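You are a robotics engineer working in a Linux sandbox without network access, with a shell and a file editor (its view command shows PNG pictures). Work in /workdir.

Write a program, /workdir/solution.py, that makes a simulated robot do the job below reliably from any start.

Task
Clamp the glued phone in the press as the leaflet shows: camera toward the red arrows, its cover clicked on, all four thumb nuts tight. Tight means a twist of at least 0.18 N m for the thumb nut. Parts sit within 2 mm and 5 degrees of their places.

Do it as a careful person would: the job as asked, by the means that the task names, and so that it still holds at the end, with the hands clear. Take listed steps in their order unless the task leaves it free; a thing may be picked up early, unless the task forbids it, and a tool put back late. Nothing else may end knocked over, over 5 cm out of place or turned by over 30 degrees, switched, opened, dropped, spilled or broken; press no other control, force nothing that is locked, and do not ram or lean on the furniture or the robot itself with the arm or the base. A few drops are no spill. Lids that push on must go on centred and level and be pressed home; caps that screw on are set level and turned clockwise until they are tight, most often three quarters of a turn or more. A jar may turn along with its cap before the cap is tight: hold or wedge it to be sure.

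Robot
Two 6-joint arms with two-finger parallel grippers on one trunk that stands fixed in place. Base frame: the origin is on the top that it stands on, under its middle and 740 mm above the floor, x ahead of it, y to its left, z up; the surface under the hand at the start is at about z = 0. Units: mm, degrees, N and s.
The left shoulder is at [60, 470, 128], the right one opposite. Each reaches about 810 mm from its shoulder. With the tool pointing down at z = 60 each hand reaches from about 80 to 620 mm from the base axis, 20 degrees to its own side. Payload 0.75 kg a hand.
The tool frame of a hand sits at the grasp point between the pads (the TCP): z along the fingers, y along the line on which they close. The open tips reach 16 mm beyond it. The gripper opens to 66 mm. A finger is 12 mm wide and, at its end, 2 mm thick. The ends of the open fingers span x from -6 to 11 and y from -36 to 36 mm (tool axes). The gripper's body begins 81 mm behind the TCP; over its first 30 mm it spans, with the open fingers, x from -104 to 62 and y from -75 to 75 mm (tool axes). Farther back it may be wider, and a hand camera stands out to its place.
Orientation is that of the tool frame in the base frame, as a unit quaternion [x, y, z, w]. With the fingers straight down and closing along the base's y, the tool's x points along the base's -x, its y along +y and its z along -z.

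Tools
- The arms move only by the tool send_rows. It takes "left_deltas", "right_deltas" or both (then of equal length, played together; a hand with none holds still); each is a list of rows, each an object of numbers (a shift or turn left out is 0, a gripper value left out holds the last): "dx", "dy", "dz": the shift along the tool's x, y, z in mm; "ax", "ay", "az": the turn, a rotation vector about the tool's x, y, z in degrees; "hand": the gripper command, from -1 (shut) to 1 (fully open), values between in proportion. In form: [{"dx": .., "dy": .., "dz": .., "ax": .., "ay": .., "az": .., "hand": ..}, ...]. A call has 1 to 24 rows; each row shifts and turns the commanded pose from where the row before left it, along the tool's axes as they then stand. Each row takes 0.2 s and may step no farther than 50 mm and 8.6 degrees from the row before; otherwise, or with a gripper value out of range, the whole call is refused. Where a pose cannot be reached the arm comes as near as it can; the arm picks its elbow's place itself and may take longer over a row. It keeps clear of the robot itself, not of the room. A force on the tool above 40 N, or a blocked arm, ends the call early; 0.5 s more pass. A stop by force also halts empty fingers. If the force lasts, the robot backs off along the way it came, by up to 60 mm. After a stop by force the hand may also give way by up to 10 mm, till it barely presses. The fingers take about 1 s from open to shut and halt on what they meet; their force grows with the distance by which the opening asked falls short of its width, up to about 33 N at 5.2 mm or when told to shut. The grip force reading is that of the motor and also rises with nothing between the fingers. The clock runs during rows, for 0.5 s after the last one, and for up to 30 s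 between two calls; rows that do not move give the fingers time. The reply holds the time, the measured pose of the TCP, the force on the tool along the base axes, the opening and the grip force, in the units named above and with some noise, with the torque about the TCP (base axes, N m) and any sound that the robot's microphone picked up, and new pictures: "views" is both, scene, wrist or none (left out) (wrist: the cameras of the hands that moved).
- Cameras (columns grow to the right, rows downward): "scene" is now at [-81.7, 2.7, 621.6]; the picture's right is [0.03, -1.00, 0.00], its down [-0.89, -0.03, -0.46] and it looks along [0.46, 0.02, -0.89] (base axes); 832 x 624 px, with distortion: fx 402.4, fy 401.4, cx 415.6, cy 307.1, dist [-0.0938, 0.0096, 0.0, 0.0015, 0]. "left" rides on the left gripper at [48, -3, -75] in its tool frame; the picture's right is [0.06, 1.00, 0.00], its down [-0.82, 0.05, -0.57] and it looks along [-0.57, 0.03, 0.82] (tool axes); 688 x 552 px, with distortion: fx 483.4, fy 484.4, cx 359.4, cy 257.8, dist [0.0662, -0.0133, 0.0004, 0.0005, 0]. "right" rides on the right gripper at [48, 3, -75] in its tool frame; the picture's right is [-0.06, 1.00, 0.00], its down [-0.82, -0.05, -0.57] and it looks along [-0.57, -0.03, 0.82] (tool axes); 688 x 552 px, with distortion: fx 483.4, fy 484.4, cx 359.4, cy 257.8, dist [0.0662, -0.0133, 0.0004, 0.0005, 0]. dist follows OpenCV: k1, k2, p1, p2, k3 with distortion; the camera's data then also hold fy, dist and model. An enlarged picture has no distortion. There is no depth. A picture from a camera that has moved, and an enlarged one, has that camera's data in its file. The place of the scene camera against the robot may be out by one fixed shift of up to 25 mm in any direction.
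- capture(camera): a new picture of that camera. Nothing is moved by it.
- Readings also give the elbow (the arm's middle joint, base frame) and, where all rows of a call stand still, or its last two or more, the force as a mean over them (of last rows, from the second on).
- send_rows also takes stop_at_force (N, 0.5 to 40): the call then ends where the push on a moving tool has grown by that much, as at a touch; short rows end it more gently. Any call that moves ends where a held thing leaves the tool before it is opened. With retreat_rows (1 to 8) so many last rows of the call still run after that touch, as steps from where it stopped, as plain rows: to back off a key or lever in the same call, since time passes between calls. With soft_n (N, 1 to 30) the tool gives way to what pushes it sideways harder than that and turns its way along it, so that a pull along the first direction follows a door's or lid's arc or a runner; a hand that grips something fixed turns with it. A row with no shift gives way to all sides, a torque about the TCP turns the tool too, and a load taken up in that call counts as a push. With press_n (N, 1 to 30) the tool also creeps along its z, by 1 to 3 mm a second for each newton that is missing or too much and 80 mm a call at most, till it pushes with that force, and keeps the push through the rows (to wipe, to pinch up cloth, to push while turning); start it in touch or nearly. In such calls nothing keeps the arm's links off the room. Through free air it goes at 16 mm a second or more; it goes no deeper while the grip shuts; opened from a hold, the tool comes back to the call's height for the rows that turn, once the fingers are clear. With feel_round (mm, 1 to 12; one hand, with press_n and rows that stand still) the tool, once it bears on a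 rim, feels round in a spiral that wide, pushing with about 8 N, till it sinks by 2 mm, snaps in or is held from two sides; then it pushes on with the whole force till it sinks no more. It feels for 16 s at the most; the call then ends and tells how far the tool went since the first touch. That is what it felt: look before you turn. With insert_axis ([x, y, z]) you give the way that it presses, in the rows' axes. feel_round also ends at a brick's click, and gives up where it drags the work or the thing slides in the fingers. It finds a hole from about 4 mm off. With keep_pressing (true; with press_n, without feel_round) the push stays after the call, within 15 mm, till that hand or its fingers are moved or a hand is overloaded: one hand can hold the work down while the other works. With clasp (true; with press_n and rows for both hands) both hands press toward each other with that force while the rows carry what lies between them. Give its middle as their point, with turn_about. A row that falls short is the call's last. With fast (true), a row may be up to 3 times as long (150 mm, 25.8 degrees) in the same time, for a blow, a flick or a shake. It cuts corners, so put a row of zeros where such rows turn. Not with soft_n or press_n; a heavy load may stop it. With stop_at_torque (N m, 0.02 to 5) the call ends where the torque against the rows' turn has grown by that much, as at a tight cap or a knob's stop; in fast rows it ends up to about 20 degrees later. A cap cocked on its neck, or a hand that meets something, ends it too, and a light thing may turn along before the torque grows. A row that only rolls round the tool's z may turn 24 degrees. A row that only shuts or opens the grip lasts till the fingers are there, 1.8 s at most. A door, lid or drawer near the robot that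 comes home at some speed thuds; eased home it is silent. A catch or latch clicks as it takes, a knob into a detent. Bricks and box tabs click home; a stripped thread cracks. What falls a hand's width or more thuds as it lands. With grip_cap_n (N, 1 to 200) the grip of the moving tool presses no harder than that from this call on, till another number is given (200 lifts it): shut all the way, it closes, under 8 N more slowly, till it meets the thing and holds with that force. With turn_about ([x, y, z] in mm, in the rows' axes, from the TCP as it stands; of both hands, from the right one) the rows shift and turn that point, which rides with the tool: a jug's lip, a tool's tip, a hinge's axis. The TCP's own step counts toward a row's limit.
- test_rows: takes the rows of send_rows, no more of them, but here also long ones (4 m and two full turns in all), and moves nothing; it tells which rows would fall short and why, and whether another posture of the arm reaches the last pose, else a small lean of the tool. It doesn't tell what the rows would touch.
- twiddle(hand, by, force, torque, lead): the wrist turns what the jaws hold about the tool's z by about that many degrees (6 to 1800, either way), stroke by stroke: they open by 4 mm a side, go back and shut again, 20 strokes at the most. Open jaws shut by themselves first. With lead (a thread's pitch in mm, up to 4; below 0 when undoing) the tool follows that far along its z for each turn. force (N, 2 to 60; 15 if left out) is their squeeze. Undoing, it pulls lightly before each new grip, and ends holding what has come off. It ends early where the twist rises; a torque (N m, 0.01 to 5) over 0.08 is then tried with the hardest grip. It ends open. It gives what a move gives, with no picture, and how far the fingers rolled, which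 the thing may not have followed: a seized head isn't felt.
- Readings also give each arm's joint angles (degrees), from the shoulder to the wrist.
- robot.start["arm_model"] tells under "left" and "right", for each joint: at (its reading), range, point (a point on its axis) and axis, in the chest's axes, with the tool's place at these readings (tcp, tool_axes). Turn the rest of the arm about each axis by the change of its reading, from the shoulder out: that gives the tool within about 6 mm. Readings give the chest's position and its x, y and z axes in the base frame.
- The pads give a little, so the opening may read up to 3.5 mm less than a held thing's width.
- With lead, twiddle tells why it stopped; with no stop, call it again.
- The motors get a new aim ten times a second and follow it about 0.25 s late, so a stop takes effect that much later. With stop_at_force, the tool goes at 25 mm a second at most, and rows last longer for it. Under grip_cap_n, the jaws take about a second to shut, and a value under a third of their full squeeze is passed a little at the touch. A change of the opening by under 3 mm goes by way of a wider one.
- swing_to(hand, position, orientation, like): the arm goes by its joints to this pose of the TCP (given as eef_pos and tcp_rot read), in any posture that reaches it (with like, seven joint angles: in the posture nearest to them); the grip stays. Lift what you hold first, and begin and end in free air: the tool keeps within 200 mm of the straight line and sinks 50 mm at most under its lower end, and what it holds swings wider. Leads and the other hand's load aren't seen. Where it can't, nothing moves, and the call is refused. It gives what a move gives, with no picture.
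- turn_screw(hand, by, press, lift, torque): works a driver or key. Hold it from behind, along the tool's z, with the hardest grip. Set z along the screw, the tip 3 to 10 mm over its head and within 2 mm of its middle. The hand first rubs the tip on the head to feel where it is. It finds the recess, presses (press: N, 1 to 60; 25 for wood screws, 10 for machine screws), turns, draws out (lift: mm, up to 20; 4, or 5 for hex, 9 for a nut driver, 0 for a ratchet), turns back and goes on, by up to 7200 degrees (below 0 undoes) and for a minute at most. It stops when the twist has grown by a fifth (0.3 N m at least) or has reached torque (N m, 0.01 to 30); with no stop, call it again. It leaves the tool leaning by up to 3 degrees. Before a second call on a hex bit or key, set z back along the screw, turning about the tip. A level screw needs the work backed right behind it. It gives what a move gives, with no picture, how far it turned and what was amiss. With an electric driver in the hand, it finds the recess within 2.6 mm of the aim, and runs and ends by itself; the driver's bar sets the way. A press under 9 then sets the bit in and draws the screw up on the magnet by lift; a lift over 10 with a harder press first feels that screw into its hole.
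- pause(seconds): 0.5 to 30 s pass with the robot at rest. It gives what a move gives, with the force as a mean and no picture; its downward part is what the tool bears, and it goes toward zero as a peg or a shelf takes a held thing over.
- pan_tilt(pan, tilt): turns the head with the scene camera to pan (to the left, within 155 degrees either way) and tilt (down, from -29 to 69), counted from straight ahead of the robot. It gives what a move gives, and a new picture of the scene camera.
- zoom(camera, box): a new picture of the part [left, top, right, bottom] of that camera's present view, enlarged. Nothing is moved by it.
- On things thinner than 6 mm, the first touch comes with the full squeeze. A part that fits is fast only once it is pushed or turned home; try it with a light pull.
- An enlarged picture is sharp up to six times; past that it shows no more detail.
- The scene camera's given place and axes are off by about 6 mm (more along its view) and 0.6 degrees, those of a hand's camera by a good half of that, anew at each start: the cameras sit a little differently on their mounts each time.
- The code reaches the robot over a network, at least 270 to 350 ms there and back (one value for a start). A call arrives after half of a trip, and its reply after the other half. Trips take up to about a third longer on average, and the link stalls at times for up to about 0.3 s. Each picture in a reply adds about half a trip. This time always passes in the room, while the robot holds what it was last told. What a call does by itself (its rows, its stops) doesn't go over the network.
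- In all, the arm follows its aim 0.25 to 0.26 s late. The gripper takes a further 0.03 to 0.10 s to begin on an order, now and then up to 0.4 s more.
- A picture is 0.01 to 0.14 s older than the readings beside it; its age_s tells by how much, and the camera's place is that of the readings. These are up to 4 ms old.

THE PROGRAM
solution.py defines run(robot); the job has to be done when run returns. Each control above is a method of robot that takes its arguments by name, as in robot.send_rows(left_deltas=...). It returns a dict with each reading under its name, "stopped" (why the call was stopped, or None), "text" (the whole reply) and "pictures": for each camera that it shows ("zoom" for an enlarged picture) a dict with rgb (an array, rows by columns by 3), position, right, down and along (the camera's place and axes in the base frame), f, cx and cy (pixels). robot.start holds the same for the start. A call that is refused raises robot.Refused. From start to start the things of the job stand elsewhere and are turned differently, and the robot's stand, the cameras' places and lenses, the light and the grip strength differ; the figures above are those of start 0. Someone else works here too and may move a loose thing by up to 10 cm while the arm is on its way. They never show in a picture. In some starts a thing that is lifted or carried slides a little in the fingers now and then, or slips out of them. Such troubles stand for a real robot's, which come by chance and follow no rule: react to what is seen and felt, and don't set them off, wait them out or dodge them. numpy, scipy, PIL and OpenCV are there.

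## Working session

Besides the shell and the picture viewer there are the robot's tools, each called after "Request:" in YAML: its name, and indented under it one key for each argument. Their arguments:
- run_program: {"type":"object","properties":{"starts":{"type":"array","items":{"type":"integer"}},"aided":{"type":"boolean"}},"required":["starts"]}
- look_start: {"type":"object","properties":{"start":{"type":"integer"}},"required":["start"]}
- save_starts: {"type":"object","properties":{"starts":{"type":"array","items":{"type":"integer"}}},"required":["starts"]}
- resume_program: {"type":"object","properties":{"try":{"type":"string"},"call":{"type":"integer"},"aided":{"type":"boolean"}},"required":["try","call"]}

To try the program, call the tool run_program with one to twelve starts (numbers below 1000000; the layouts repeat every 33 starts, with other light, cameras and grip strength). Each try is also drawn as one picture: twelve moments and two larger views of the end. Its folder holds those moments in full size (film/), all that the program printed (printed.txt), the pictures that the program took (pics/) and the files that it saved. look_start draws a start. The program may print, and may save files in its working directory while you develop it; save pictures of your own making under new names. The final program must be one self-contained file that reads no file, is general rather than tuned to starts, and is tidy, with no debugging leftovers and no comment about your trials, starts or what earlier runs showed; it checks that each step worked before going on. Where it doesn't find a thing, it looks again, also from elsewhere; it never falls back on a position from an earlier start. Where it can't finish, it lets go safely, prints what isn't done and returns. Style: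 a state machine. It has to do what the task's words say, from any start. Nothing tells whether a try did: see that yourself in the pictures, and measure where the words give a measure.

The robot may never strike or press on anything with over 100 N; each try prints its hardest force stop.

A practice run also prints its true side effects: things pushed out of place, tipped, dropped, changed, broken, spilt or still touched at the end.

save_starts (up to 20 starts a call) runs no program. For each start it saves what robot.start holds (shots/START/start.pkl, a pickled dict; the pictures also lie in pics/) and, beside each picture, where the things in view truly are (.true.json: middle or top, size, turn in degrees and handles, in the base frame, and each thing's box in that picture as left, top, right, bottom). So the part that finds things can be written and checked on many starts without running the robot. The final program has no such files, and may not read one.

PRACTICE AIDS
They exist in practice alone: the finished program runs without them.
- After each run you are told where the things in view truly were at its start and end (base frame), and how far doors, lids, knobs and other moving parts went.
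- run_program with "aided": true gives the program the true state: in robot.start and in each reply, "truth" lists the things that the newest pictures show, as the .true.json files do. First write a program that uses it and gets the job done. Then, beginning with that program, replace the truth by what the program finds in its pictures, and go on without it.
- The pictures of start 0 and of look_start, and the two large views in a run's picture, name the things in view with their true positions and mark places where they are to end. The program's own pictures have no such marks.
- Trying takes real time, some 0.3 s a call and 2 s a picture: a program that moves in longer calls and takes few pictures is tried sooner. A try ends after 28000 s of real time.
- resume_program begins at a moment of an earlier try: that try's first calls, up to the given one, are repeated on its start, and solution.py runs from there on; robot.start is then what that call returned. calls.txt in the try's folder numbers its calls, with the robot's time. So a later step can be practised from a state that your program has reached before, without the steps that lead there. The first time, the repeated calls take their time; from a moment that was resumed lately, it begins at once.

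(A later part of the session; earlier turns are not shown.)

```bash
cd /workdir && cat dev/src/40_arm.py dev/src/50_calib.py
```

```text
# ---------------------------------------------------------------------------
# The arms
# ---------------------------------------------------------------------------

JOINTS = [0, 1, 3, 4, 5, 6]
FULL_OPENING = 66.0
LOWEST_ANGLES = np.array([-165, -60, 38, -80, 20, -168])
HIGHEST_ANGLES = np.array([165, 66, 170, 80, 121, 168])
ELBOW_LIMIT = 485.0
POST_CLEARANCE = 100.0
WRIST = np.array([0.0, 0.0, -200.0])
FULL_REACH = 606.0
BEARING = np.array([False, True, True, False, False, False])
LEARNING = np.array([0.4, 0.4, 0.15, 0.15, 0.15, 0.15])


class Setback(Exception):
    """A step did not go as planned."""


class Chain:
    """The kinematics of one arm."""

    def __init__(self, model, chest):
        self.home = np.array(model["at"], float)[JOINTS]
        self.points = np.array(model["point"], float)[JOINTS] + chest
        axes = np.array(model["axis"], float)[JOINTS]
        self.axes = axes / np.linalg.norm(axes, axis=1, keepdims=True)
        self.tool = framed(model["tool_axes"], np.array(model["tcp"]) + chest)
        self.ends = (np.array(model["range"], float)[JOINTS] + [1, -1]).T

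    def links(self, angles):
        """The tool's pose, and a point and the direction of each joint's axis."""
        pose, points, axes = np.eye(4), [], []
        for point, axis, angle in zip(self.points, self.axes, angles - self.home):
            points.append(carry(pose, point))
            axes.append(pose[:3, :3] @ axis)
            joint = turn(*(axis * angle))
            joint[:3, 3] = point - joint[:3, :3] @ point
            pose = pose @ joint
        return pose @ self.tool, np.array(points), np.array(axes)

    def forward(self, angles):
        return self.links(angles)[0]

    def rates(self, angles, point=(0, 0, 0)):
        """The tool's pose, and how a point of the tool shifts and turns with each joint."""
        pose, points, axes = self.links(angles)
        return pose, np.vstack([np.cross(axes, carry(pose, point) - points).T * np.pi / 180, axes.T])

    def solve(self, goal, angles):
        for _ in range(30):
            pose, rates = self.rates(angles)
            step = np.linalg.solve(rates, difference(goal, pose))
            size = np.abs(step).max()
            angles = angles + step * min(1, 20 / max(size, 1e-9))
            if size < 0.01:
                return angles
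        return None


class Arm:
    """One arm with its hand and camera.

    The joints' readings are out by fixed `offsets`, and each joint stops short of its command
    by a lag that depends on the way it came. Poses given to an arm are true ones.
    """

    def __init__(self, rig, side):
        start = rig.robot.start
        self.rig, self.side = rig, side
        self.sign = 1 if side == "left" else -1
        self.chain = Chain(start["arm_model"][side], np.array(start["chest position"], float).round())
        self.shoulder = self.chain.points[1]
        self.offsets, self.footing = np.zeros(6), np.eye(4)
        self.lag_up = np.array([-0.16, 0.1, -0.1, -0.12, -0.28, -0.2])
        self.lag_down = np.array([0.19, 1.9, 0.8, 0.15, 0.25, 0.15])
        self.read(start)
        self.lose_track()
        self.mount = self.given_mount = inverse(self.reading) @ View.given_pose(start["pictures"][side])
        self.white = np.ones(3)

    def read(self, reply):
        """Take in a reply; the rough joint readings are sharpened with the reading of the tool's pose."""
        self.reading = shift(*reply[self.side + "_eef_pos"])
        self.reading[:3, :3] = Rotation.from_quat(reply[self.side + "_tcp_rot"]).as_matrix()
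        self.opening = reply[self.side + "_gripper_width"]
        angles = np.array(reply[self.side + "_joint angles"], float)[JOINTS]
        pose, rates = self.chain.rates(angles)
        weights = np.array([10, 10, 10, 20, 20, 20.0])
        matrix = np.vstack([rates * weights[:, None], np.eye(6) * 28])
        misses = np.r_[difference(self.reading, pose) * weights, np.zeros(6)]
        self.angles = angles + np.linalg.lstsq(matrix, misses, rcond=None)[0]

    def lose_track(self):
        """After a stop the command is not known; it is then near where the arm stands."""
        self.command, self.aims, self.adrift = self.reading, self.angles, True

    def tool_at(self, angles):
        return self.footing @ self.chain.forward(angles + self.offsets)

    @property
    def tool(self):
        return self.tool_at(self.angles)

    @property
    def fingers(self):
        return fingers_shape(self.opening), self.tool

    def angles_for(self, goal, near=None):
        """The readings at which the tool is truly at the goal; None if there are none."""
        if near is None:
            wrist = carry(goal, WRIST) - self.shoulder
            if np.linalg.norm(wrist) > FULL_REACH - 3:
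                return None
            bearing = np.degrees(np.arctan2(wrist[1], wrist[0]))
            half = np.degrees(np.arccos(np.linalg.norm(wrist) / FULL_REACH))
            rise = np.degrees(np.arctan2(wrist[2], np.hypot(*wrist[:2])))
            near = np.array([-self.sign * bearing, 79 - rise - half, 11 + 2 * half, 0, 90 + rise - half, 0])
            near[5] = -self.sign * heading(inverse(self.chain.forward(near)) @ goal)
        angles = self.chain.solve(inverse(self.footing) @ goal, near + self.offsets)
        return None if angles is None else wrapped(angles - self.offsets)

    def workable(self, angles):
        """Whether this posture keeps clear of the joints' ends, a stretched arm, the side wall and the robot's post."""
        if angles is None or not ((angles > LOWEST_ANGLES) & (angles < HIGHEST_ANGLES)).all():
            return False
        elbow, wrist = self.chain.links(angles)[1][2:4, :2]
        return (angles[2] + self.offsets[2] > LOWEST_ANGLES[2] and self.sign * elbow[1] < ELBOW_LIMIT
                and np.linalg.norm(np.linspace(elbow, wrist, 12), axis=1).min() > POST_CLEARANCE)

    def within_reach(self, goal):
        """The goal, drawn toward the shoulder if it is too far from it."""
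        wrist = carry(goal, WRIST) - self.shoulder
        farthest = np.sqrt(max(0.0, (FULL_REACH - 8) ** 2 - wrist[2] ** 2))
        return shift(*wrist[:2] * min(0.0, farthest / np.hypot(*wrist[:2]) - 1)) @ goal

    def way(self, goals, pace):
        """Joint readings along straight lines through the goals."""
        steps = [self.angles]
        for goal in map(self.within_reach, goals):
            first, last = steps[-1], self.angles_for(goal)
            if last is None:
                raise Setback("a pose is out of reach")
            origin = self.tool_at(first)[:3, 3]
            line = goal[:3, 3] - origin
            spin = np.linalg.norm(difference(goal, self.tool_at(first))[3:])
            count = int(max(np.linalg.norm(line) / pace, spin / 6.2, np.abs(last - first).max() / 8)) + 1
            for share in np.interp(np.arange(1, count + 2) / (count + 1), [0, 0.1, 0.75, 1], [0, 0.07, 0.88, 1]):
                between = first + (last - first) * share
                pose = self.tool_at(between)
                pose[:3, 3] = origin + line * share
                angles = self.angles_for(pose, between)
                steps.append(between if angles is None or np.abs(angles - between).max() > 45 else angles)
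        return steps[1:]

    def rows_to(self, command):
        step = inverse(self.command) @ command
        spin = rotation_vector(step)
        count = int(max(np.linalg.norm(step[:3, 3]) / 48, np.linalg.norm(spin) / 8.4)) + 1
        self.command = command
        return [dict(zip(("dx", "dy", "dz", "ax", "ay", "az"),
                         map(float, (*(step[:3, 3] @ turn(*(spin * i / count))[:3, :3] / count), *(spin / count)))))
                for i in range(count)]

    def send(self, rows, **options):
        for first in range(0, len(rows), 24):
            reply = self.rig.call("send_rows", **{self.side + "_deltas": rows[first:first + 24]}, **options)
            stop = reply["stopped"] or ("out of reach" in reply["text"] and "a row was out of reach")
            if stop:
                self.lose_track()
                if "stop_at_torque" in options and "torque" in stop:
                    break
                raise Setback(f"the {self.side} arm stopped: {stop}")
        return reply

    def lag_scale(self, angles):
        """The shoulder's friction grows with the arm's reach."""
        reach = np.linalg.norm((self.chain.forward(angles)[:3, 3] - self.shoulder)[:2])
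        return np.array([1, (reach + 110) / 420, 1, 1, 1, 1])

    def drive(self, steps, opening=None, learn=True, **options):
        """Take the joints through these readings, with commands that make up for their lags.

        A joint that is to stand still is commanded to the middle of its dead band,
        but those that bear the arm's weight keep their commands.
        """
        rows, expected = [], self.angles
        for angles in np.clip(steps, *self.chain.ends):
            sense = np.sign(angles - expected) * (np.abs(angles - expected) > 0.02)
            expected, scale = np.where(sense, angles, expected), self.lag_scale(angles)
            up, down = self.lag_up, self.lag_down * scale
            aims = expected - (up + down + sense * (up - down)) / 2
            self.aims = np.where(BEARING & (sense == 0), self.aims, aims)
            rows += self.rows_to(self.chain.forward(self.aims))
        if opening is not None:
            rows[0]["hand"] = self.hand_value(opening)
        reply = self.send(rows + [{"dx": 0.0}], **options)
        if learn and not self.adrift:
            miss = LEARNING * np.clip(self.angles - expected, -0.8, 0.8)
            self.lag_up = self.lag_up + miss * (sense > 0)
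            self.lag_down = np.maximum(self.lag_down + miss * (sense < 0) / scale, self.lag_up + 0.1)
        return reply

    def go(self, *goals, pace=40, **options):
        self.drive(self.way(goals, pace), **options)

    def miss(self, goal, point):
        """How far a point of the tool, and the tool's heading, are from the goal's."""
        return np.r_[carry(goal, point) - carry(self.tool, point), difference(goal, self.tool)[5]]

    def edge(self, goal, point, down=True, wiggle=0.0, **options):
        """Edge a point of the tool to the goal's: sideways with the wrist alone, then down if told to.

        With a wiggle, the point also goes round in a circle of that radius.
        """
        miss = self.miss(goal, point)
        rates = self.chain.rates(self.angles + self.offsets, point)[1]

        def sideways(x, y, spin=0.0):
            return np.r_[0, 0, 0, np.linalg.solve(rates[[0, 1, 5], 3:], [x, y, spin])]

        first = self.angles + sideways(*miss[[0, 1, 3]])
        last = first
        if down and miss[2] < 0:
            last = self.angles_for(shift(z=miss[2]) @ self.tool_at(first), first)
            if last is None:
                raise Setback("a pose is out of reach")
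            last[0] = first[0]
        count = int(-miss[2] / 4) + 2 if last is not first else 1
        steps = [first + (last - first) * (1 - (1 - share) ** 1.5) for share in np.arange(1, count + 1) / count]
        if wiggle:
            steps += [last + sideways(x, y) for x, y, _ in np.tile(circle(wiggle, 0, count=6), (2, 1))] + [last]
        return self.drive(steps, **options)

    def settle(self, goal, point, within, spin, band, tries):
        """Bring a point of the tool straight over or under the goal's, within a band of heights.

        Where the wrist sticks, it is asked for more each time.
        """
        more = before = np.zeros(2)
        for _ in range(tries):
            miss = self.miss(goal, point)
            aside = np.hypot(*miss[:2])
            if aside < within and abs(miss[3]) < spin and abs(miss[2]) < band:
                return
            stuck = miss[:2] @ before > 0.6 * before @ before
            more, before = (more + 0.4 * miss[:2]) * stuck, miss[:2]
            if aside > 3 or miss[2] > band:
                self.go(shift(z=band / 2) @ goal, pace=10)
            else:
                self.edge(shift(*more, band / 2) @ goal, point, down=miss[2] < -band)

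    @property
    def rolled(self):
        """How far clockwise the hand is told to stand."""
        return -self.sign * self.aims[5]

    def roll_to(self, angle, opening=None, pace=23.9, **options):
        """Set the fingers, if told to, and turn the hand about its axis; returns the twist against it at the end."""
        by = float(angle - self.rolled)
        count = int(abs(by) / pace) + 1
        self.aims, self.command = np.r_[self.aims[:5], -self.sign * angle], self.command @ turn(z=by)
        rows = [] if opening is None else [{"hand": self.hand_value(opening)}]
        return self.send(rows + [{"az": by / count}] * count + [{"az": 0.0}], **options)[self.side + "_moment"][2]

    def take_bearings(self):
        """Give an absolute command for where the arm stands, from which the rows count anew."""
        self.aims = self.angles - (self.lag_up + self.lag_down * self.lag_scale(self.angles)) / 2
        self.command, self.adrift = self.chain.forward(self.aims), False
        reply = self.rig.call("swing_to", hand=self.side, position=self.command[:3, 3].tolist(),
                              orientation=Rotation.from_matrix(self.command[:3, :3]).as_quat().tolist(),
                              like=np.insert(self.aims, 2, 0).tolist())
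        if reply["stopped"]:
            self.lose_track()

    @staticmethod
    def hand_value(opening):
        return float(np.clip(2 * opening / FULL_OPENING - 1, -1, 1))

    def set_opening(self, opening, **options):
        self.send([{"hand": self.hand_value(opening)}], **options)

    def look(self, points=None):
        """A picture of the hand's camera; enlarged on these points, if there are any."""
        if points is None:
            picture = self.rig.robot.capture(camera=self.side)["pictures"][self.side]
        else:
            frame = View(self.rig.robot.start["pictures"][self.side], self.tool @ self.mount).box_round(points)
            picture = self.rig.robot.zoom(camera=self.side, box=frame)["pictures"]["zoom"]
        return View(picture, self.tool @ self.mount, self.white)

    def looking_at(self, point, yaw, outward, sideways, height):
        """A workable pose from which the hand's camera, so high up, sees the point; None if there is none."""
        toward = point - self.shoulder
        for more in (0, 6, 12, 18):
            attitude = turn(z=np.degrees(np.arctan2(toward[1], toward[0]))) @ turn(x=sideways, y=-outward - more)
            attitude = attitude @ turn(z=yaw) @ DOWN
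            eye, sight = carry(attitude, self.mount[:3, 3]), carry(attitude, [-0.42, 0, 0.91])
            pose = shift(*(point - sight * (point[2] - height - eye[2]) / sight[2] - eye)) @ attitude
            if self.workable(self.angles_for(pose)):
                return pose
        return None


class Rig:
    """The robot: two arms and the scene camera."""

    def __init__(self, robot):
        self.robot = robot
        self.arms = [Arm(self, side) for side in ("left", "right")]
        self.scene, self.white = None, np.ones(3)
        self.sounds = []

    def call(self, name, **arguments):
        try:
            reply = getattr(self.robot, name)(**arguments)
        except self.robot.Refused as refusal:
            raise Setback(f"{name} was refused: {refusal}") from refusal
        for arm in self.arms:
            arm.read(reply)
        self.sounds.append(str(reply.get("heard", "")))
        return reply

    def aim_head(self, pan, tilt_down):
        picture = self.call("pan_tilt", pan=pan, tilt=tilt_down)["pictures"]["scene"]
        self.scene = View(picture, View.given_pose(picture))

    def look(self, points=None):
        """A picture of the scene camera; enlarged on these points, if there are any."""
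        if points is None:
            picture = self.robot.capture(camera="scene")["pictures"]["scene"]
        else:
            picture = self.robot.zoom(camera="scene", box=self.scene.box_round(points))["pictures"]["zoom"]
        return View(picture, self.scene.pose, self.white)

    def nearest_arm(self, point):
        return min(self.arms, key=lambda arm: np.linalg.norm(arm.shoulder - point))
# ---------------------------------------------------------------------------
# Calibration: the press is the gauge for both arms and for the scene camera
# ---------------------------------------------------------------------------

# Views of the press: the hand's turn, its lean outward and sideways, and its height.
GAUGE_VIEWS = [(0, 5, 0, 160), (-35, 5, 22, 130), (-75, 15, -15, 170), (-115, 28, 5, 130), (-30, -12, -12, 130),
               (20, 20, -22, 140), (65, 12, 20, 130), (110, 28, -5, 160), (45, -5, 0, 200)]


def colour_cast(view, press):
    """The colour in which this picture shows the press's grey plate."""
    plate = np.median(view.colours_at(carry(press, circle(30, 0))), 0)
    return plate / plate.mean()


class Calibration:
    """Finds the joints' offsets, the cameras' mounts and the press's pose from pictures of the press."""

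    ARM_SPREAD = np.r_[[2.5] * 6, [2.5] * 3, [0.3] * 3, 3, 3, 1.5]
    PRESS_SPREAD = np.array([15, 15, 1.5])
    SIGHT_SPREAD = np.array([0.3, 0.3, 0.3, 0.1, 0.1, 0.1])

    def __init__(self, rig, press):
        self.rig, self.first_press, self.press = rig, press, press
        self.sightings = []
        self.values = np.zeros(3 + 2 * len(self.ARM_SPREAD))

    def adopt(self, values):
        self.press = nudged(self.first_press, np.r_[values[:2], 0, 0, 0, values[2]])
        for arm, own in zip(self.rig.arms, values[3:].reshape(2, -1)):
            arm.offsets, arm.mount, arm.footing = own[:6], nudged(arm.given_mount, own[6:12]), shift(*own[12:])

    def equations(self, arm, angles, camera):
        """How far a sighting is from the model, 120 mm ahead of the camera, and how the values change that."""
        seen, eye = self.press @ camera @ shift(z=120), arm.tool_at(angles) @ arm.mount
        ahead = eye @ shift(z=120)
        tool, by_joints = arm.chain.rates(angles + arm.offsets, carry(arm.mount, [0, 0, 120]))
        by_press = np.zeros((6, 3))
        by_press[:2, :2], by_press[:, 2] = np.eye(2), turning(UP, seen[:3, 3] - self.press[:3, 3])
        by_mount = [np.r_[axis, 0, 0, 0] for axis in tool[:3, :3].T]
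        by_mount += [turning(axis, ahead[:3, 3] - eye[:3, 3]) for axis in tool[:3, :3].T]
        by_arm = np.c_[by_joints, np.array(by_mount).T, np.eye(6)[:, :3]]
        rates = np.hstack([-by_press] + [by_arm * (other is arm) for other in self.rig.arms])
        return difference(seen, ahead) / self.SIGHT_SPREAD, rates / self.SIGHT_SPREAD[:, None]

    def solve(self):
        spread = np.r_[self.PRESS_SPREAD, self.ARM_SPREAD, self.ARM_SPREAD]
        for softness in (100, 30, 10, 3, 3):
            misses, rates = map(np.concatenate, zip(*(self.equations(*entry) for entry in self.sightings)))
            weighted = rates.T / (1 + (misses / softness) ** 2)
            self.values += np.linalg.solve(weighted @ rates + np.diag(spread ** -2),
                                           weighted @ misses - self.values / spread ** 2)
            self.adopt(self.values)

    def sight(self, arm):
        """Add a picture of the press from where the arm stands."""
        view = arm.look()
        known = sum(entry[0] is arm for entry in self.sightings)
        doubt = (45, 20, 15, 10)[min(known, 3)]
        seen, share = fit(view, PRESS, self.press, [doubt] * 3 + [6] * 3, [arm.fingers], doubt, 8)
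        seen, share = fit(view, PRESS, seen, [10] * 3 + [4] * 3, [arm.fingers], slack=3)
        if share > 0.6:
            if not known:
                arm.white = arm.white * colour_cast(view, seen)
            self.sightings.append((arm, arm.angles, inverse(seen) @ view.pose))
            self.solve()

    def calibrate(self, arm):
        for stance in GAUGE_VIEWS:
            pose = arm.looking_at(self.press[:3, 3], *stance)
            if pose is not None:
                arm.go(pose, opening=FULL_OPENING)
                self.sight(arm)
        if sum(entry[0] is arm for entry in self.sightings) < 5:
            raise Setback(f"the {arm.side} camera did not make out the press often enough")
```

```bash
cd /workdir && cat dev/src/55_bench.py
```

```text
# ---------------------------------------------------------------------------
# The bench: what lies where, as the scene camera sees it
# ---------------------------------------------------------------------------

CELL = 2.0
MAP_CORNER = np.array([-120.0, -620.0])
MAP_CELLS = (390, 620)
MAP_POINTS = np.moveaxis(np.indices(MAP_CELLS), 0, -1) * CELL + MAP_CORNER
SURVEY_HEIGHT = 10.0
CLUTTER_HEIGHT = 28.0
WORKSPACE = (MAP_POINTS[..., 0] > -20) & (np.abs(MAP_POINTS[..., 1]) < 500)
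GLARE = 245


def cells_of(points):
    cells = np.round((np.asarray(points)[..., :2] - MAP_CORNER) / CELL).astype(int)
    cells = np.clip(cells, 0, np.array(MAP_CELLS) - 1)
    return cells[..., 0], cells[..., 1]


def widened(image, by):
    size = 2 * int(round(by / CELL)) + 1
    return cv2.dilate(image, cv2.getStructuringElement(cv2.MORPH_ELLIPSE, (size, size)))


def despeckled(mask):
    return cv2.morphologyEx(mask.astype(np.uint8), cv2.MORPH_OPEN, np.ones((3, 3)))


def footprint(points, margin=0):
    """The cells of the map that lie under these points' hull."""
    mask = np.zeros(MAP_CELLS, np.uint8)
    corners = np.round((np.asarray(points)[:, 1::-1] - MAP_CORNER[::-1]) / CELL * 16).astype(np.int32)
    cv2.fillConvexPoly(mask, cv2.convexHull(corners), 1, shift=4)
    return widened(mask, margin) > 0


def top_view(view, height):
    """The picture as a map of the level at this height; black where it shows nothing."""
    pixels = view.pixels(np.dstack([MAP_POINTS, np.full(MAP_CELLS, float(height))]))
    return view.sample(pixels) * view.inside(pixels)[..., None]


def shadow(eye, points, margin):
    """The cells that these points' hull covers in a survey from this eye."""
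    return footprint(eye + (points - eye) * ((SURVEY_HEIGHT - eye[2]) / (points[:, 2:] - eye[2])), margin)


def hsv_of(rgb):
    return np.moveaxis(cv2.cvtColor(np.atleast_3d(rgb).reshape(-1, 1, 3), cv2.COLOR_RGB2HSV).reshape(rgb.shape), -1, 0)


class Overview:
    """A picture of a camera as a map of colours. The table's own brightness tells pale from dark."""

    def __init__(self, camera):
        self.camera, self.view = camera, camera.look()
        self.eye = self.view.eye
        self.rgb = cv2.GaussianBlur(top_view(self.view, SURVEY_HEIGHT), (0, 0), 0.6)
        self.hsv = hue, saturation, value = hsv_of(self.rgb)
        self.table = (np.abs(hue - 156) < 14) & (saturation > 0.22) & (saturation < 0.56)
        self.brightness = np.median(value[self.table]) if self.table.any() else 100.0

    def like(self, kind, hsv=None):
        """Where the map, or these other colours of the same camera, are of this kind's colour. Brass may glare."""
        hue, saturation, value = self.hsv if hsv is None else hsv
        own, play, least, most = kind.colour
        alike = (np.abs(wrapped(hue - own)) <= play) & (saturation >= least) & (saturation <= most)
        return alike & (value > (0.85 if kind.pale else 0.3) * self.brightness) | (value > GLARE) & (kind is NUT)

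    def coloured(self, view, kind, pose, blockers=()):
        """Whether a picture of this camera shows a part's own colour where it should."""
        face = kind.corners * ([0.987, 0.973, 0] if kind is PHONE else [0.8, 0.8, 0]) + [0, 0, kind.top]
        spots = carry(pose, face * [0.6, 0.6, 0] if kind.round and tilt(pose) > 60 else face)
        seen = ~hidden(view, spots, blockers, 0)
        return self.like(kind, hsv_of(view.colours_at(spots)))[seen].sum() >= 0.4 * seen.sum()


def stencil(outline, yaw, radius, hole=None):
    """A filter that gives a map's mean within this outline, less its hole, turned by yaw."""
    half, fine = int(radius / CELL) + 1, 4
    image = np.zeros(((2 * half + 1) * fine,) * 2, np.float32)
    for points, value in [(part, 1) for part in outline] + ([] if hole is None else [(hole, 0)]):
        cells = (carry(turn(z=yaw), points)[:, 1::-1] / CELL + half + 0.5) * fine - 0.5
        cv2.fillConvexPoly(image, cv2.convexHull(cells.round().astype(np.int32)), value)
    image = cv2.resize(image, (2 * half + 1,) * 2, interpolation=cv2.INTER_AREA)
    return image / image.sum()


def find_press(view):
    """The press's rough pose in a scene picture: a pale plate on a dark mat, its red marks ahead."""
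    top = top_view(view, PLATE_TOP)
    pale = np.log(top.min(-1) + 20)
    pale = np.minimum(pale, np.percentile(pale, 90))
    red = np.clip(top @ RED / (top.max(-1) + 20), 0, 0.4).astype(np.float32)
    plate, marks = PRESS[0].points, [body.points for body in PRESS if body.tint is RED]
    best, pose = -np.inf, None
    for yaw in range(0, 360, 10):
        inner, outer = stencil([plate], yaw, 124), stencil([box(-93, 93, -79, 79, 0, 0)], yaw, 124, plate)
        score = cv2.filter2D(pale, -1, inner - outer) + 2 * cv2.filter2D(red, -1, stencil(marks, yaw, 124) - inner)
        if score.max() > best:
            best = score.max()
            pose = shift(*MAP_POINTS[np.unravel_index(np.argmax(score), MAP_CELLS)], PLATE_TOP) @ turn(z=yaw)
    return pose


def levelled(pose):
    return shift(*pose[:3, 3]) @ turn(z=heading(pose))


def attitudes(kind, yaw, uneven):
    """The ways in which a part may lie, the likeliest first: how it is turned and how high it is raised."""
    ways = [(turn(z=yaw), raised) for raised in sorted({kind.riser, 0}, reverse=True)]
    if kind.round:
        for slope, count in [(22, 6), (45, 6)] * uneven + [(90, 9)]:
            ways += [(turn(z=bearing) @ turn(y=slope), 0)
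                     for bearing in np.arange(count) * (180 if slope == 90 else 360) / count]
    elif uneven:
        slopes = (10, 0), (0, 6), (25, 0), (0, 16), (42, 0), (0, 28), (15, 10), (15, -10)
        ways += [(turn(z=yaw) @ turn(sense * x, sense * y), 0) for x, y in slopes for sense in (1, -1)]
    return ways


def right_way_round(view, kind, pose, blockers):
    """The pose, or its twin of the same outline, whichever shows the part's token or the nut's hub and hole."""
    if kind is NUT:
        ways = pose, pose @ shift(z=HUB[1]) @ turn(y=180)
        own, other = (fit(view, kind.details, way, [0.2] * 3 + [0] * 3, [(kind.shape[:1], way), *blockers], slack=0.5)[1]
                      for way in ways)
        return ways[other > own + 0.15]
    if kind.token is None:
        return pose
    spots, sense = circle(2.5, 0) + kind.token[0], kind.token[1]
    return max(pose, pose @ turn(z=180), key=lambda way: sense * view.colours_at(carry(way, spots)).mean())


def tidied(kind, pose):
    """The pose, with the top up unless that matters, and set level if it nearly is; a round part's x runs downhill."""
    if pose[2, 2] < 0 and kind is not NUT:
        pose = pose @ turn(y=180)
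    slope = np.degrees(np.arccos(np.clip(pose[2, 2], -1, 1)))
    if tilt(pose) < (2.5 if kind.round else 0.8):
        return levelled(pose) @ turn(y=180 * (slope > 90))
    if kind.round:
        return shift(*pose[:3, 3]) @ turn(z=np.degrees(np.arctan2(pose[1, 2], pose[0, 2]))) @ turn(y=slope)
    return pose


class Bench:
    """The press with what is seated in it, the loose parts, and the heights of all that a hand could meet."""

    def __init__(self, rig, press):
        self.rig, self.press = rig, press
        self.seated, self.risers, self.failures = {}, [], []
        self.undisturbed = None
        guess = press @ shift(24, 0, MAT_TOP - PLATE_TOP)
        self.mat = fit(rig.look(), MAT, guess, [20, 20, 0, 0, 0, 2], search=40, slack=5)[0]
        self.survey()

    def contents(self, press=None):
        """The seated parts, as (shape, pose)."""
        press = self.press if press is None else press
        return [(seat.kind.shape, press @ pose) for seat, pose in self.seated.items()]

    def blockers(self, pose):
        """What else could hide a part at this pose."""
        others = [(shape, place) for shape, place in self.contents() if np.linalg.norm((place - pose)[:3, 3]) > 1]
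        return [(PRESS, self.press)] + others if np.linalg.norm((pose - self.press)[:2, 3]) < 200 else []

    def on_stud(self, pose):
        return np.linalg.norm(carry(inverse(self.press), pose[:3, 3])[:2] - STUDS, axis=1).min() < 4

    def survey(self):
        """Map the ground, what is fixed on it and the clutter, from a new picture of the scene camera."""
        self.overview = overview = Overview(self.rig)
        if self.undisturbed is None:
            self.undisturbed = overview.rgb
        _, saturation, value = overview.hsv
        on_mat = footprint(carry(self.mat, MAT[0].points))
        mat = widened(on_mat.astype(np.uint8), 8) & (saturation < 0.42) & (value < 0.9 * overview.brightness)
        self.clutter = despeckled(~overview.table & (mat == 0)) > 0
        self.plain = ~self.clutter

        self.ground = np.where(on_mat, MAT_TOP, 0).astype(np.float32)
        small = [carry(self.mat, peg) for peg in PEGS] + self.risers
        for shape, pose in [(PRESS, self.press)] + self.contents():
            for body in shape:
                points = carry(pose, body.points)
                self.clutter &= ~shadow(overview.eye, points, 6)
                if body.planes is not None and (body is PRESS[0] or shape is not PRESS):
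                    self.ground = np.maximum(self.ground, footprint(points) * np.float32(points[:, 2].max()))
                elif body.planes is not None:
                    small.append(points)
        self.fixed = self.ground
        for points in small:
            self.fixed = np.maximum(self.fixed, footprint(points, 2) * np.float32(points[:, 2].max()))
        self.tall = self.furniture()
        self.clutter &= self.tall == 0

    def furniture(self):
        """The heights of the robot's post and feet and of the leaflet."""
        posts = [((0, 0), 55, 45), ((0, 0), 36, 700)]
        posts += [(arm.shoulder[:2], radius, height) for arm in self.rig.arms for radius, height in ((112, 22), (72, 170))]
        tall = np.max([(np.linalg.norm(MAP_POINTS - middle, axis=-1) < radius) * height
                       for middle, radius, height in posts], 0).astype(np.float32)
        beyond = carry(inverse(self.mat), np.dstack([MAP_POINTS, np.zeros(MAP_CELLS)]))[..., 0] > 150
        paper = despeckled(self.overview.like(COVER) & beyond)
        blobs = [cv2.convexHull(blob) for blob in cv2.findContours(paper, cv2.RETR_EXTERNAL, cv2.CHAIN_APPROX_NONE)[0]]
        blobs = [cv2.approxPolyDP(blob, 3, True)[:, 0] for blob in blobs if cv2.contourArea(blob) * CELL ** 2 > 20000]
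        for blob in blobs:
            corners = blob[:, ::-1] * CELL + MAP_CORNER
            sides = [side for side in zip(corners, np.roll(corners, 1, 0)) if np.linalg.norm(side[0] - side[1]) > 150]
            if sides:
                ends = sorted(min(sides, key=lambda side: side[0][0] + side[1][0]), key=lambda end: end[1])
                along = (ends[1] - ends[0]) / np.linalg.norm(ends[1] - ends[0])
                behind, aside = np.moveaxis((MAP_POINTS - ends[0]) @ [[along[1], along[0]], [-along[0], along[1]]], -1, 0)
                under = (behind > -2) & (aside > -8) & (aside < np.linalg.norm(ends[1] - ends[0]) + 4)
                tall = np.maximum(tall, under * (5 + np.maximum(behind, 0) / np.tan(np.radians(LEAFLET_LEAN))))
        return tall.astype(np.float32)

    def obstacles(self, without=None):
        """The heights of all low things, but for the one whose corners are given."""
        clutter = self.clutter if without is None else self.clutter & ~shadow(self.overview.eye, without, 6)
        return np.maximum(np.maximum(self.fixed, self.tall), clutter * (self.ground + CLUTTER_HEIGHT))

    def likeness(self, kind, overview):
        """A map of where a part of this kind may lie: its colour, but for the press's own and the seated parts'."""
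        alike = overview.like(kind) & (self.tall == 0) & WORKSPACE
        change = np.abs(overview.rgb - self.undisturbed).max(-1) if overview is self.overview else 0
        doubles = [body.points for body in PRESS if kind.pale or kind is NUT or (kind is RING and body.tint is RED)]
        for points in doubles:
            alike &= ~shadow(overview.eye, carry(self.press, points), 3) | (change > 0.12 * overview.brightness)
        for seat, pose in self.seated.items():
            if seat.kind is kind:
                alike &= ~shadow(overview.eye, carry(self.press @ pose, kind.corners), 3)
        return alike.astype(np.float32)

    def candidates(self, kind, overview):
        """Rough poses of what looks like a loose part of this kind, the likeliest first."""
        def grown(by):
            return circle(kind.width / 2 + by, 0) if kind.round else oblong(kind.length + 2 * by, kind.width + 2 * by, 1, 0)

        alike, radius = self.likeness(kind, overview), np.hypot(kind.length, kind.width) / 2 + 20
        yaws = [0] if kind.round else range(0, 180, 6)
        scores = []
        for yaw in yaws:
            if kind is PHONE:
                inner, outer = stencil([grown(1)], yaw, radius, grown(-4)), stencil([grown(-7)], yaw, radius)
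            else:
                inner, outer = stencil([grown(0)], yaw, radius), stencil([grown(14)], yaw, radius, grown(8))
            scores.append(cv2.filter2D(alike, -1, inner - outer))
        score, found = np.max(scores, 0), []
        while score.max() > 0.22 and len(found) < 8:
            cell = np.unravel_index(np.argmax(score), MAP_CELLS)
            pose = shift(*MAP_POINTS[cell], SURVEY_HEIGHT) @ turn(z=yaws[np.argmax([each[cell] for each in scores])])
            score[footprint(carry(pose, grown(0.3 * kind.width + 5)))] = 0
            sight = pose[:3, 3] - overview.eye
            line = overview.eye + sight * (np.arange(90.0, -1, -1)[:, None] - overview.eye[2]) / sight[2]
            pose[:3, 3] = line[np.argmax(line[:, 2] <= self.ground[cells_of(line)] + kind.top)]
            found.append(pose)
        return found

    def resting(self, kind, pose, eye, raised=0):
        """The pose, slid along the line of sight till the part rests on the ground."""
        sight = pose[:3, 3] - eye
        for _ in range(2):
            points = carry(pose, np.vstack([kind.corners * [share, share, 1] for share in (1, 0.7, 0.4)]))
            floors = self.ground[cells_of(points)]
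            lowest = np.argmin(points[:, 2])
            floor = floors[lowest] if 3 < tilt(pose) < 80 else np.percentile(floors, 60)
            pose = shift(*((floor + raised - points[lowest, 2]) * sight / sight[2])) @ pose
        return pose

    def examine(self, kind, rough, overview):
        """The exact pose of a loose part near this rough one, from an enlarged picture; None if it is none."""
        half = np.array([kind.length, kind.width]) / 2 + (22 if kind.round else 12)
        view = overview.camera.look(carry(rough, box(-half[0], half[0], -half[1], half[1], -10, 20)))
        blockers, corners = self.blockers(rough), carry(rough, kind.corners)
        uneven = bool(np.ptp(self.obstacles(corners)[footprint(corners, 6)]) > 1)
        best, best_share = None, 0.58
        for attitude, raised in attitudes(kind, heading(rough), uneven):
            pose = shift(*rough[:3, 3]) @ attitude
            if pose[:3, 2] @ (view.eye - pose[:3, 3]) < 0:
                pose = pose @ turn(y=180)
            propped = tilt(pose) > 1 or (uneven and not raised)
            turns = [8 * propped, 8 * propped, 8]
            pose = self.resting(kind, pose, view.eye, raised)
            pose = fit(view, kind.shape, pose, [8, 8, 0, *turns], blockers, 9, 3)[0]
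            pose = self.resting(kind, right_way_round(view, kind, pose, blockers), view.eye, raised)
            spread = [4, 4, 5] if propped and not kind.round else [2, 2, 0.5]
            pose, share = fit(view, kind.shape, pose, spread + turns, blockers, slack=1.2)
            share -= 0.002 * tilt(pose)
            if share > best_share + (0.02 if best is None else 0.06) and overview.coloured(view, kind, pose):
                best, best_share = pose, share
            if best_share > 0.8 and not raised:
                break
        if best is None:
            return None
        return tidied(kind, max(best, self.resting(kind, best, view.eye), key=lambda pose: pose[2, 3]))

    def look_at_press(self, seats):
        """An enlarged picture of the press, by which its pose is kept up to date. These seats may be taken too."""
        for border, search, turns in ((4, 0, []), (40, 35, range(-12, 13, 4)), (110, 105, range(-24, 25, 6))):
            view = self.rig.look(carry(self.press, box(-79 - border, 79 + border, -65 - border, 65 + border, 0, 60)))
            press = self.press
            if search:
                whole = PRESS + [body.moved(pose) for seat, pose in self.seated.items() for body in seat.kind.shape]
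                fits = [fit(view, whole, press @ turn(z=yaw), [30, 30, 0, 0, 0, 4], (), search, 4) for yaw in turns]
                press = max(fits, key=lambda result: result[1])[0]
                view = self.rig.look(carry(press, box(-83, 83, -69, 69, 0, 60)))
            blockers = self.contents(press) + [(seat.kind.shape, press @ seat.pose) for seat in seats]
            press, share = best_fit(view, PRESS, press, [3, 3, 0, 0, 0, 1], blockers, 4)
            if share > 0.5:
                self.press = press
                return view
        raise Setback("the press is not to be seen")

    def locate(self, seat, overview, view, press, blockers=(), search=4):
        """The pose, in the press's frame, of the part at this seat; None if it is not made out.

        The picture shows the press at the given pose. A nut may stand anywhere along its thread.
        """
        kind = seat.kind
        others = [(other.kind.shape, press @ pose) for other, pose in self.seated.items() if other is not seat]
        guess, spread = press @ seat.pose, [2, 2, 0, 0, 0, 2]
        if kind is NUT:
            guess, spread = shift(z=seat.rest / 2) @ guess, [0.3, 0.3, 4, 0, 0, 0]
        pose, share = best_fit(view, kind.shape, guess, spread, [*blockers, (PRESS, press), *others], search)
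        if share > (0.6 if kind.round else 0.75) and overview.coloured(view, kind, pose, others):
            return inverse(press) @ pose
        return None

    def inspect(self, seat, overview, view, press, blockers=()):
        """Note, and tell, whether the seat holds its part."""
        self.seated.pop(seat, None)
        pose = self.locate(seat, overview, view, press, blockers)
        if pose is not None:
            miss = np.abs(difference(pose, seat.pose))
            if np.hypot(*miss[:2]) < min(1.7, seat.play + 0.2) and miss[2] < 10 and (seat.kind.round or miss[5] < 3):
                self.seated[seat] = pose
        return seat in self.seated

    def strayed(self, seat, view):
        """Measure a seated part anew in a picture of the scene camera; tells whether it has left its place."""
        pose = self.locate(seat, self.overview, view, self.press, search=10)
        if pose is None:
            return False
        self.seated[seat] = pose
        return self.offset(seat) > seat.play + 0.3 or abs(heading(inverse(seat.pose) @ pose)) > 3

    def offset(self, seat):
        return np.linalg.norm((self.seated[seat] - seat.pose)[:2, 3])
```

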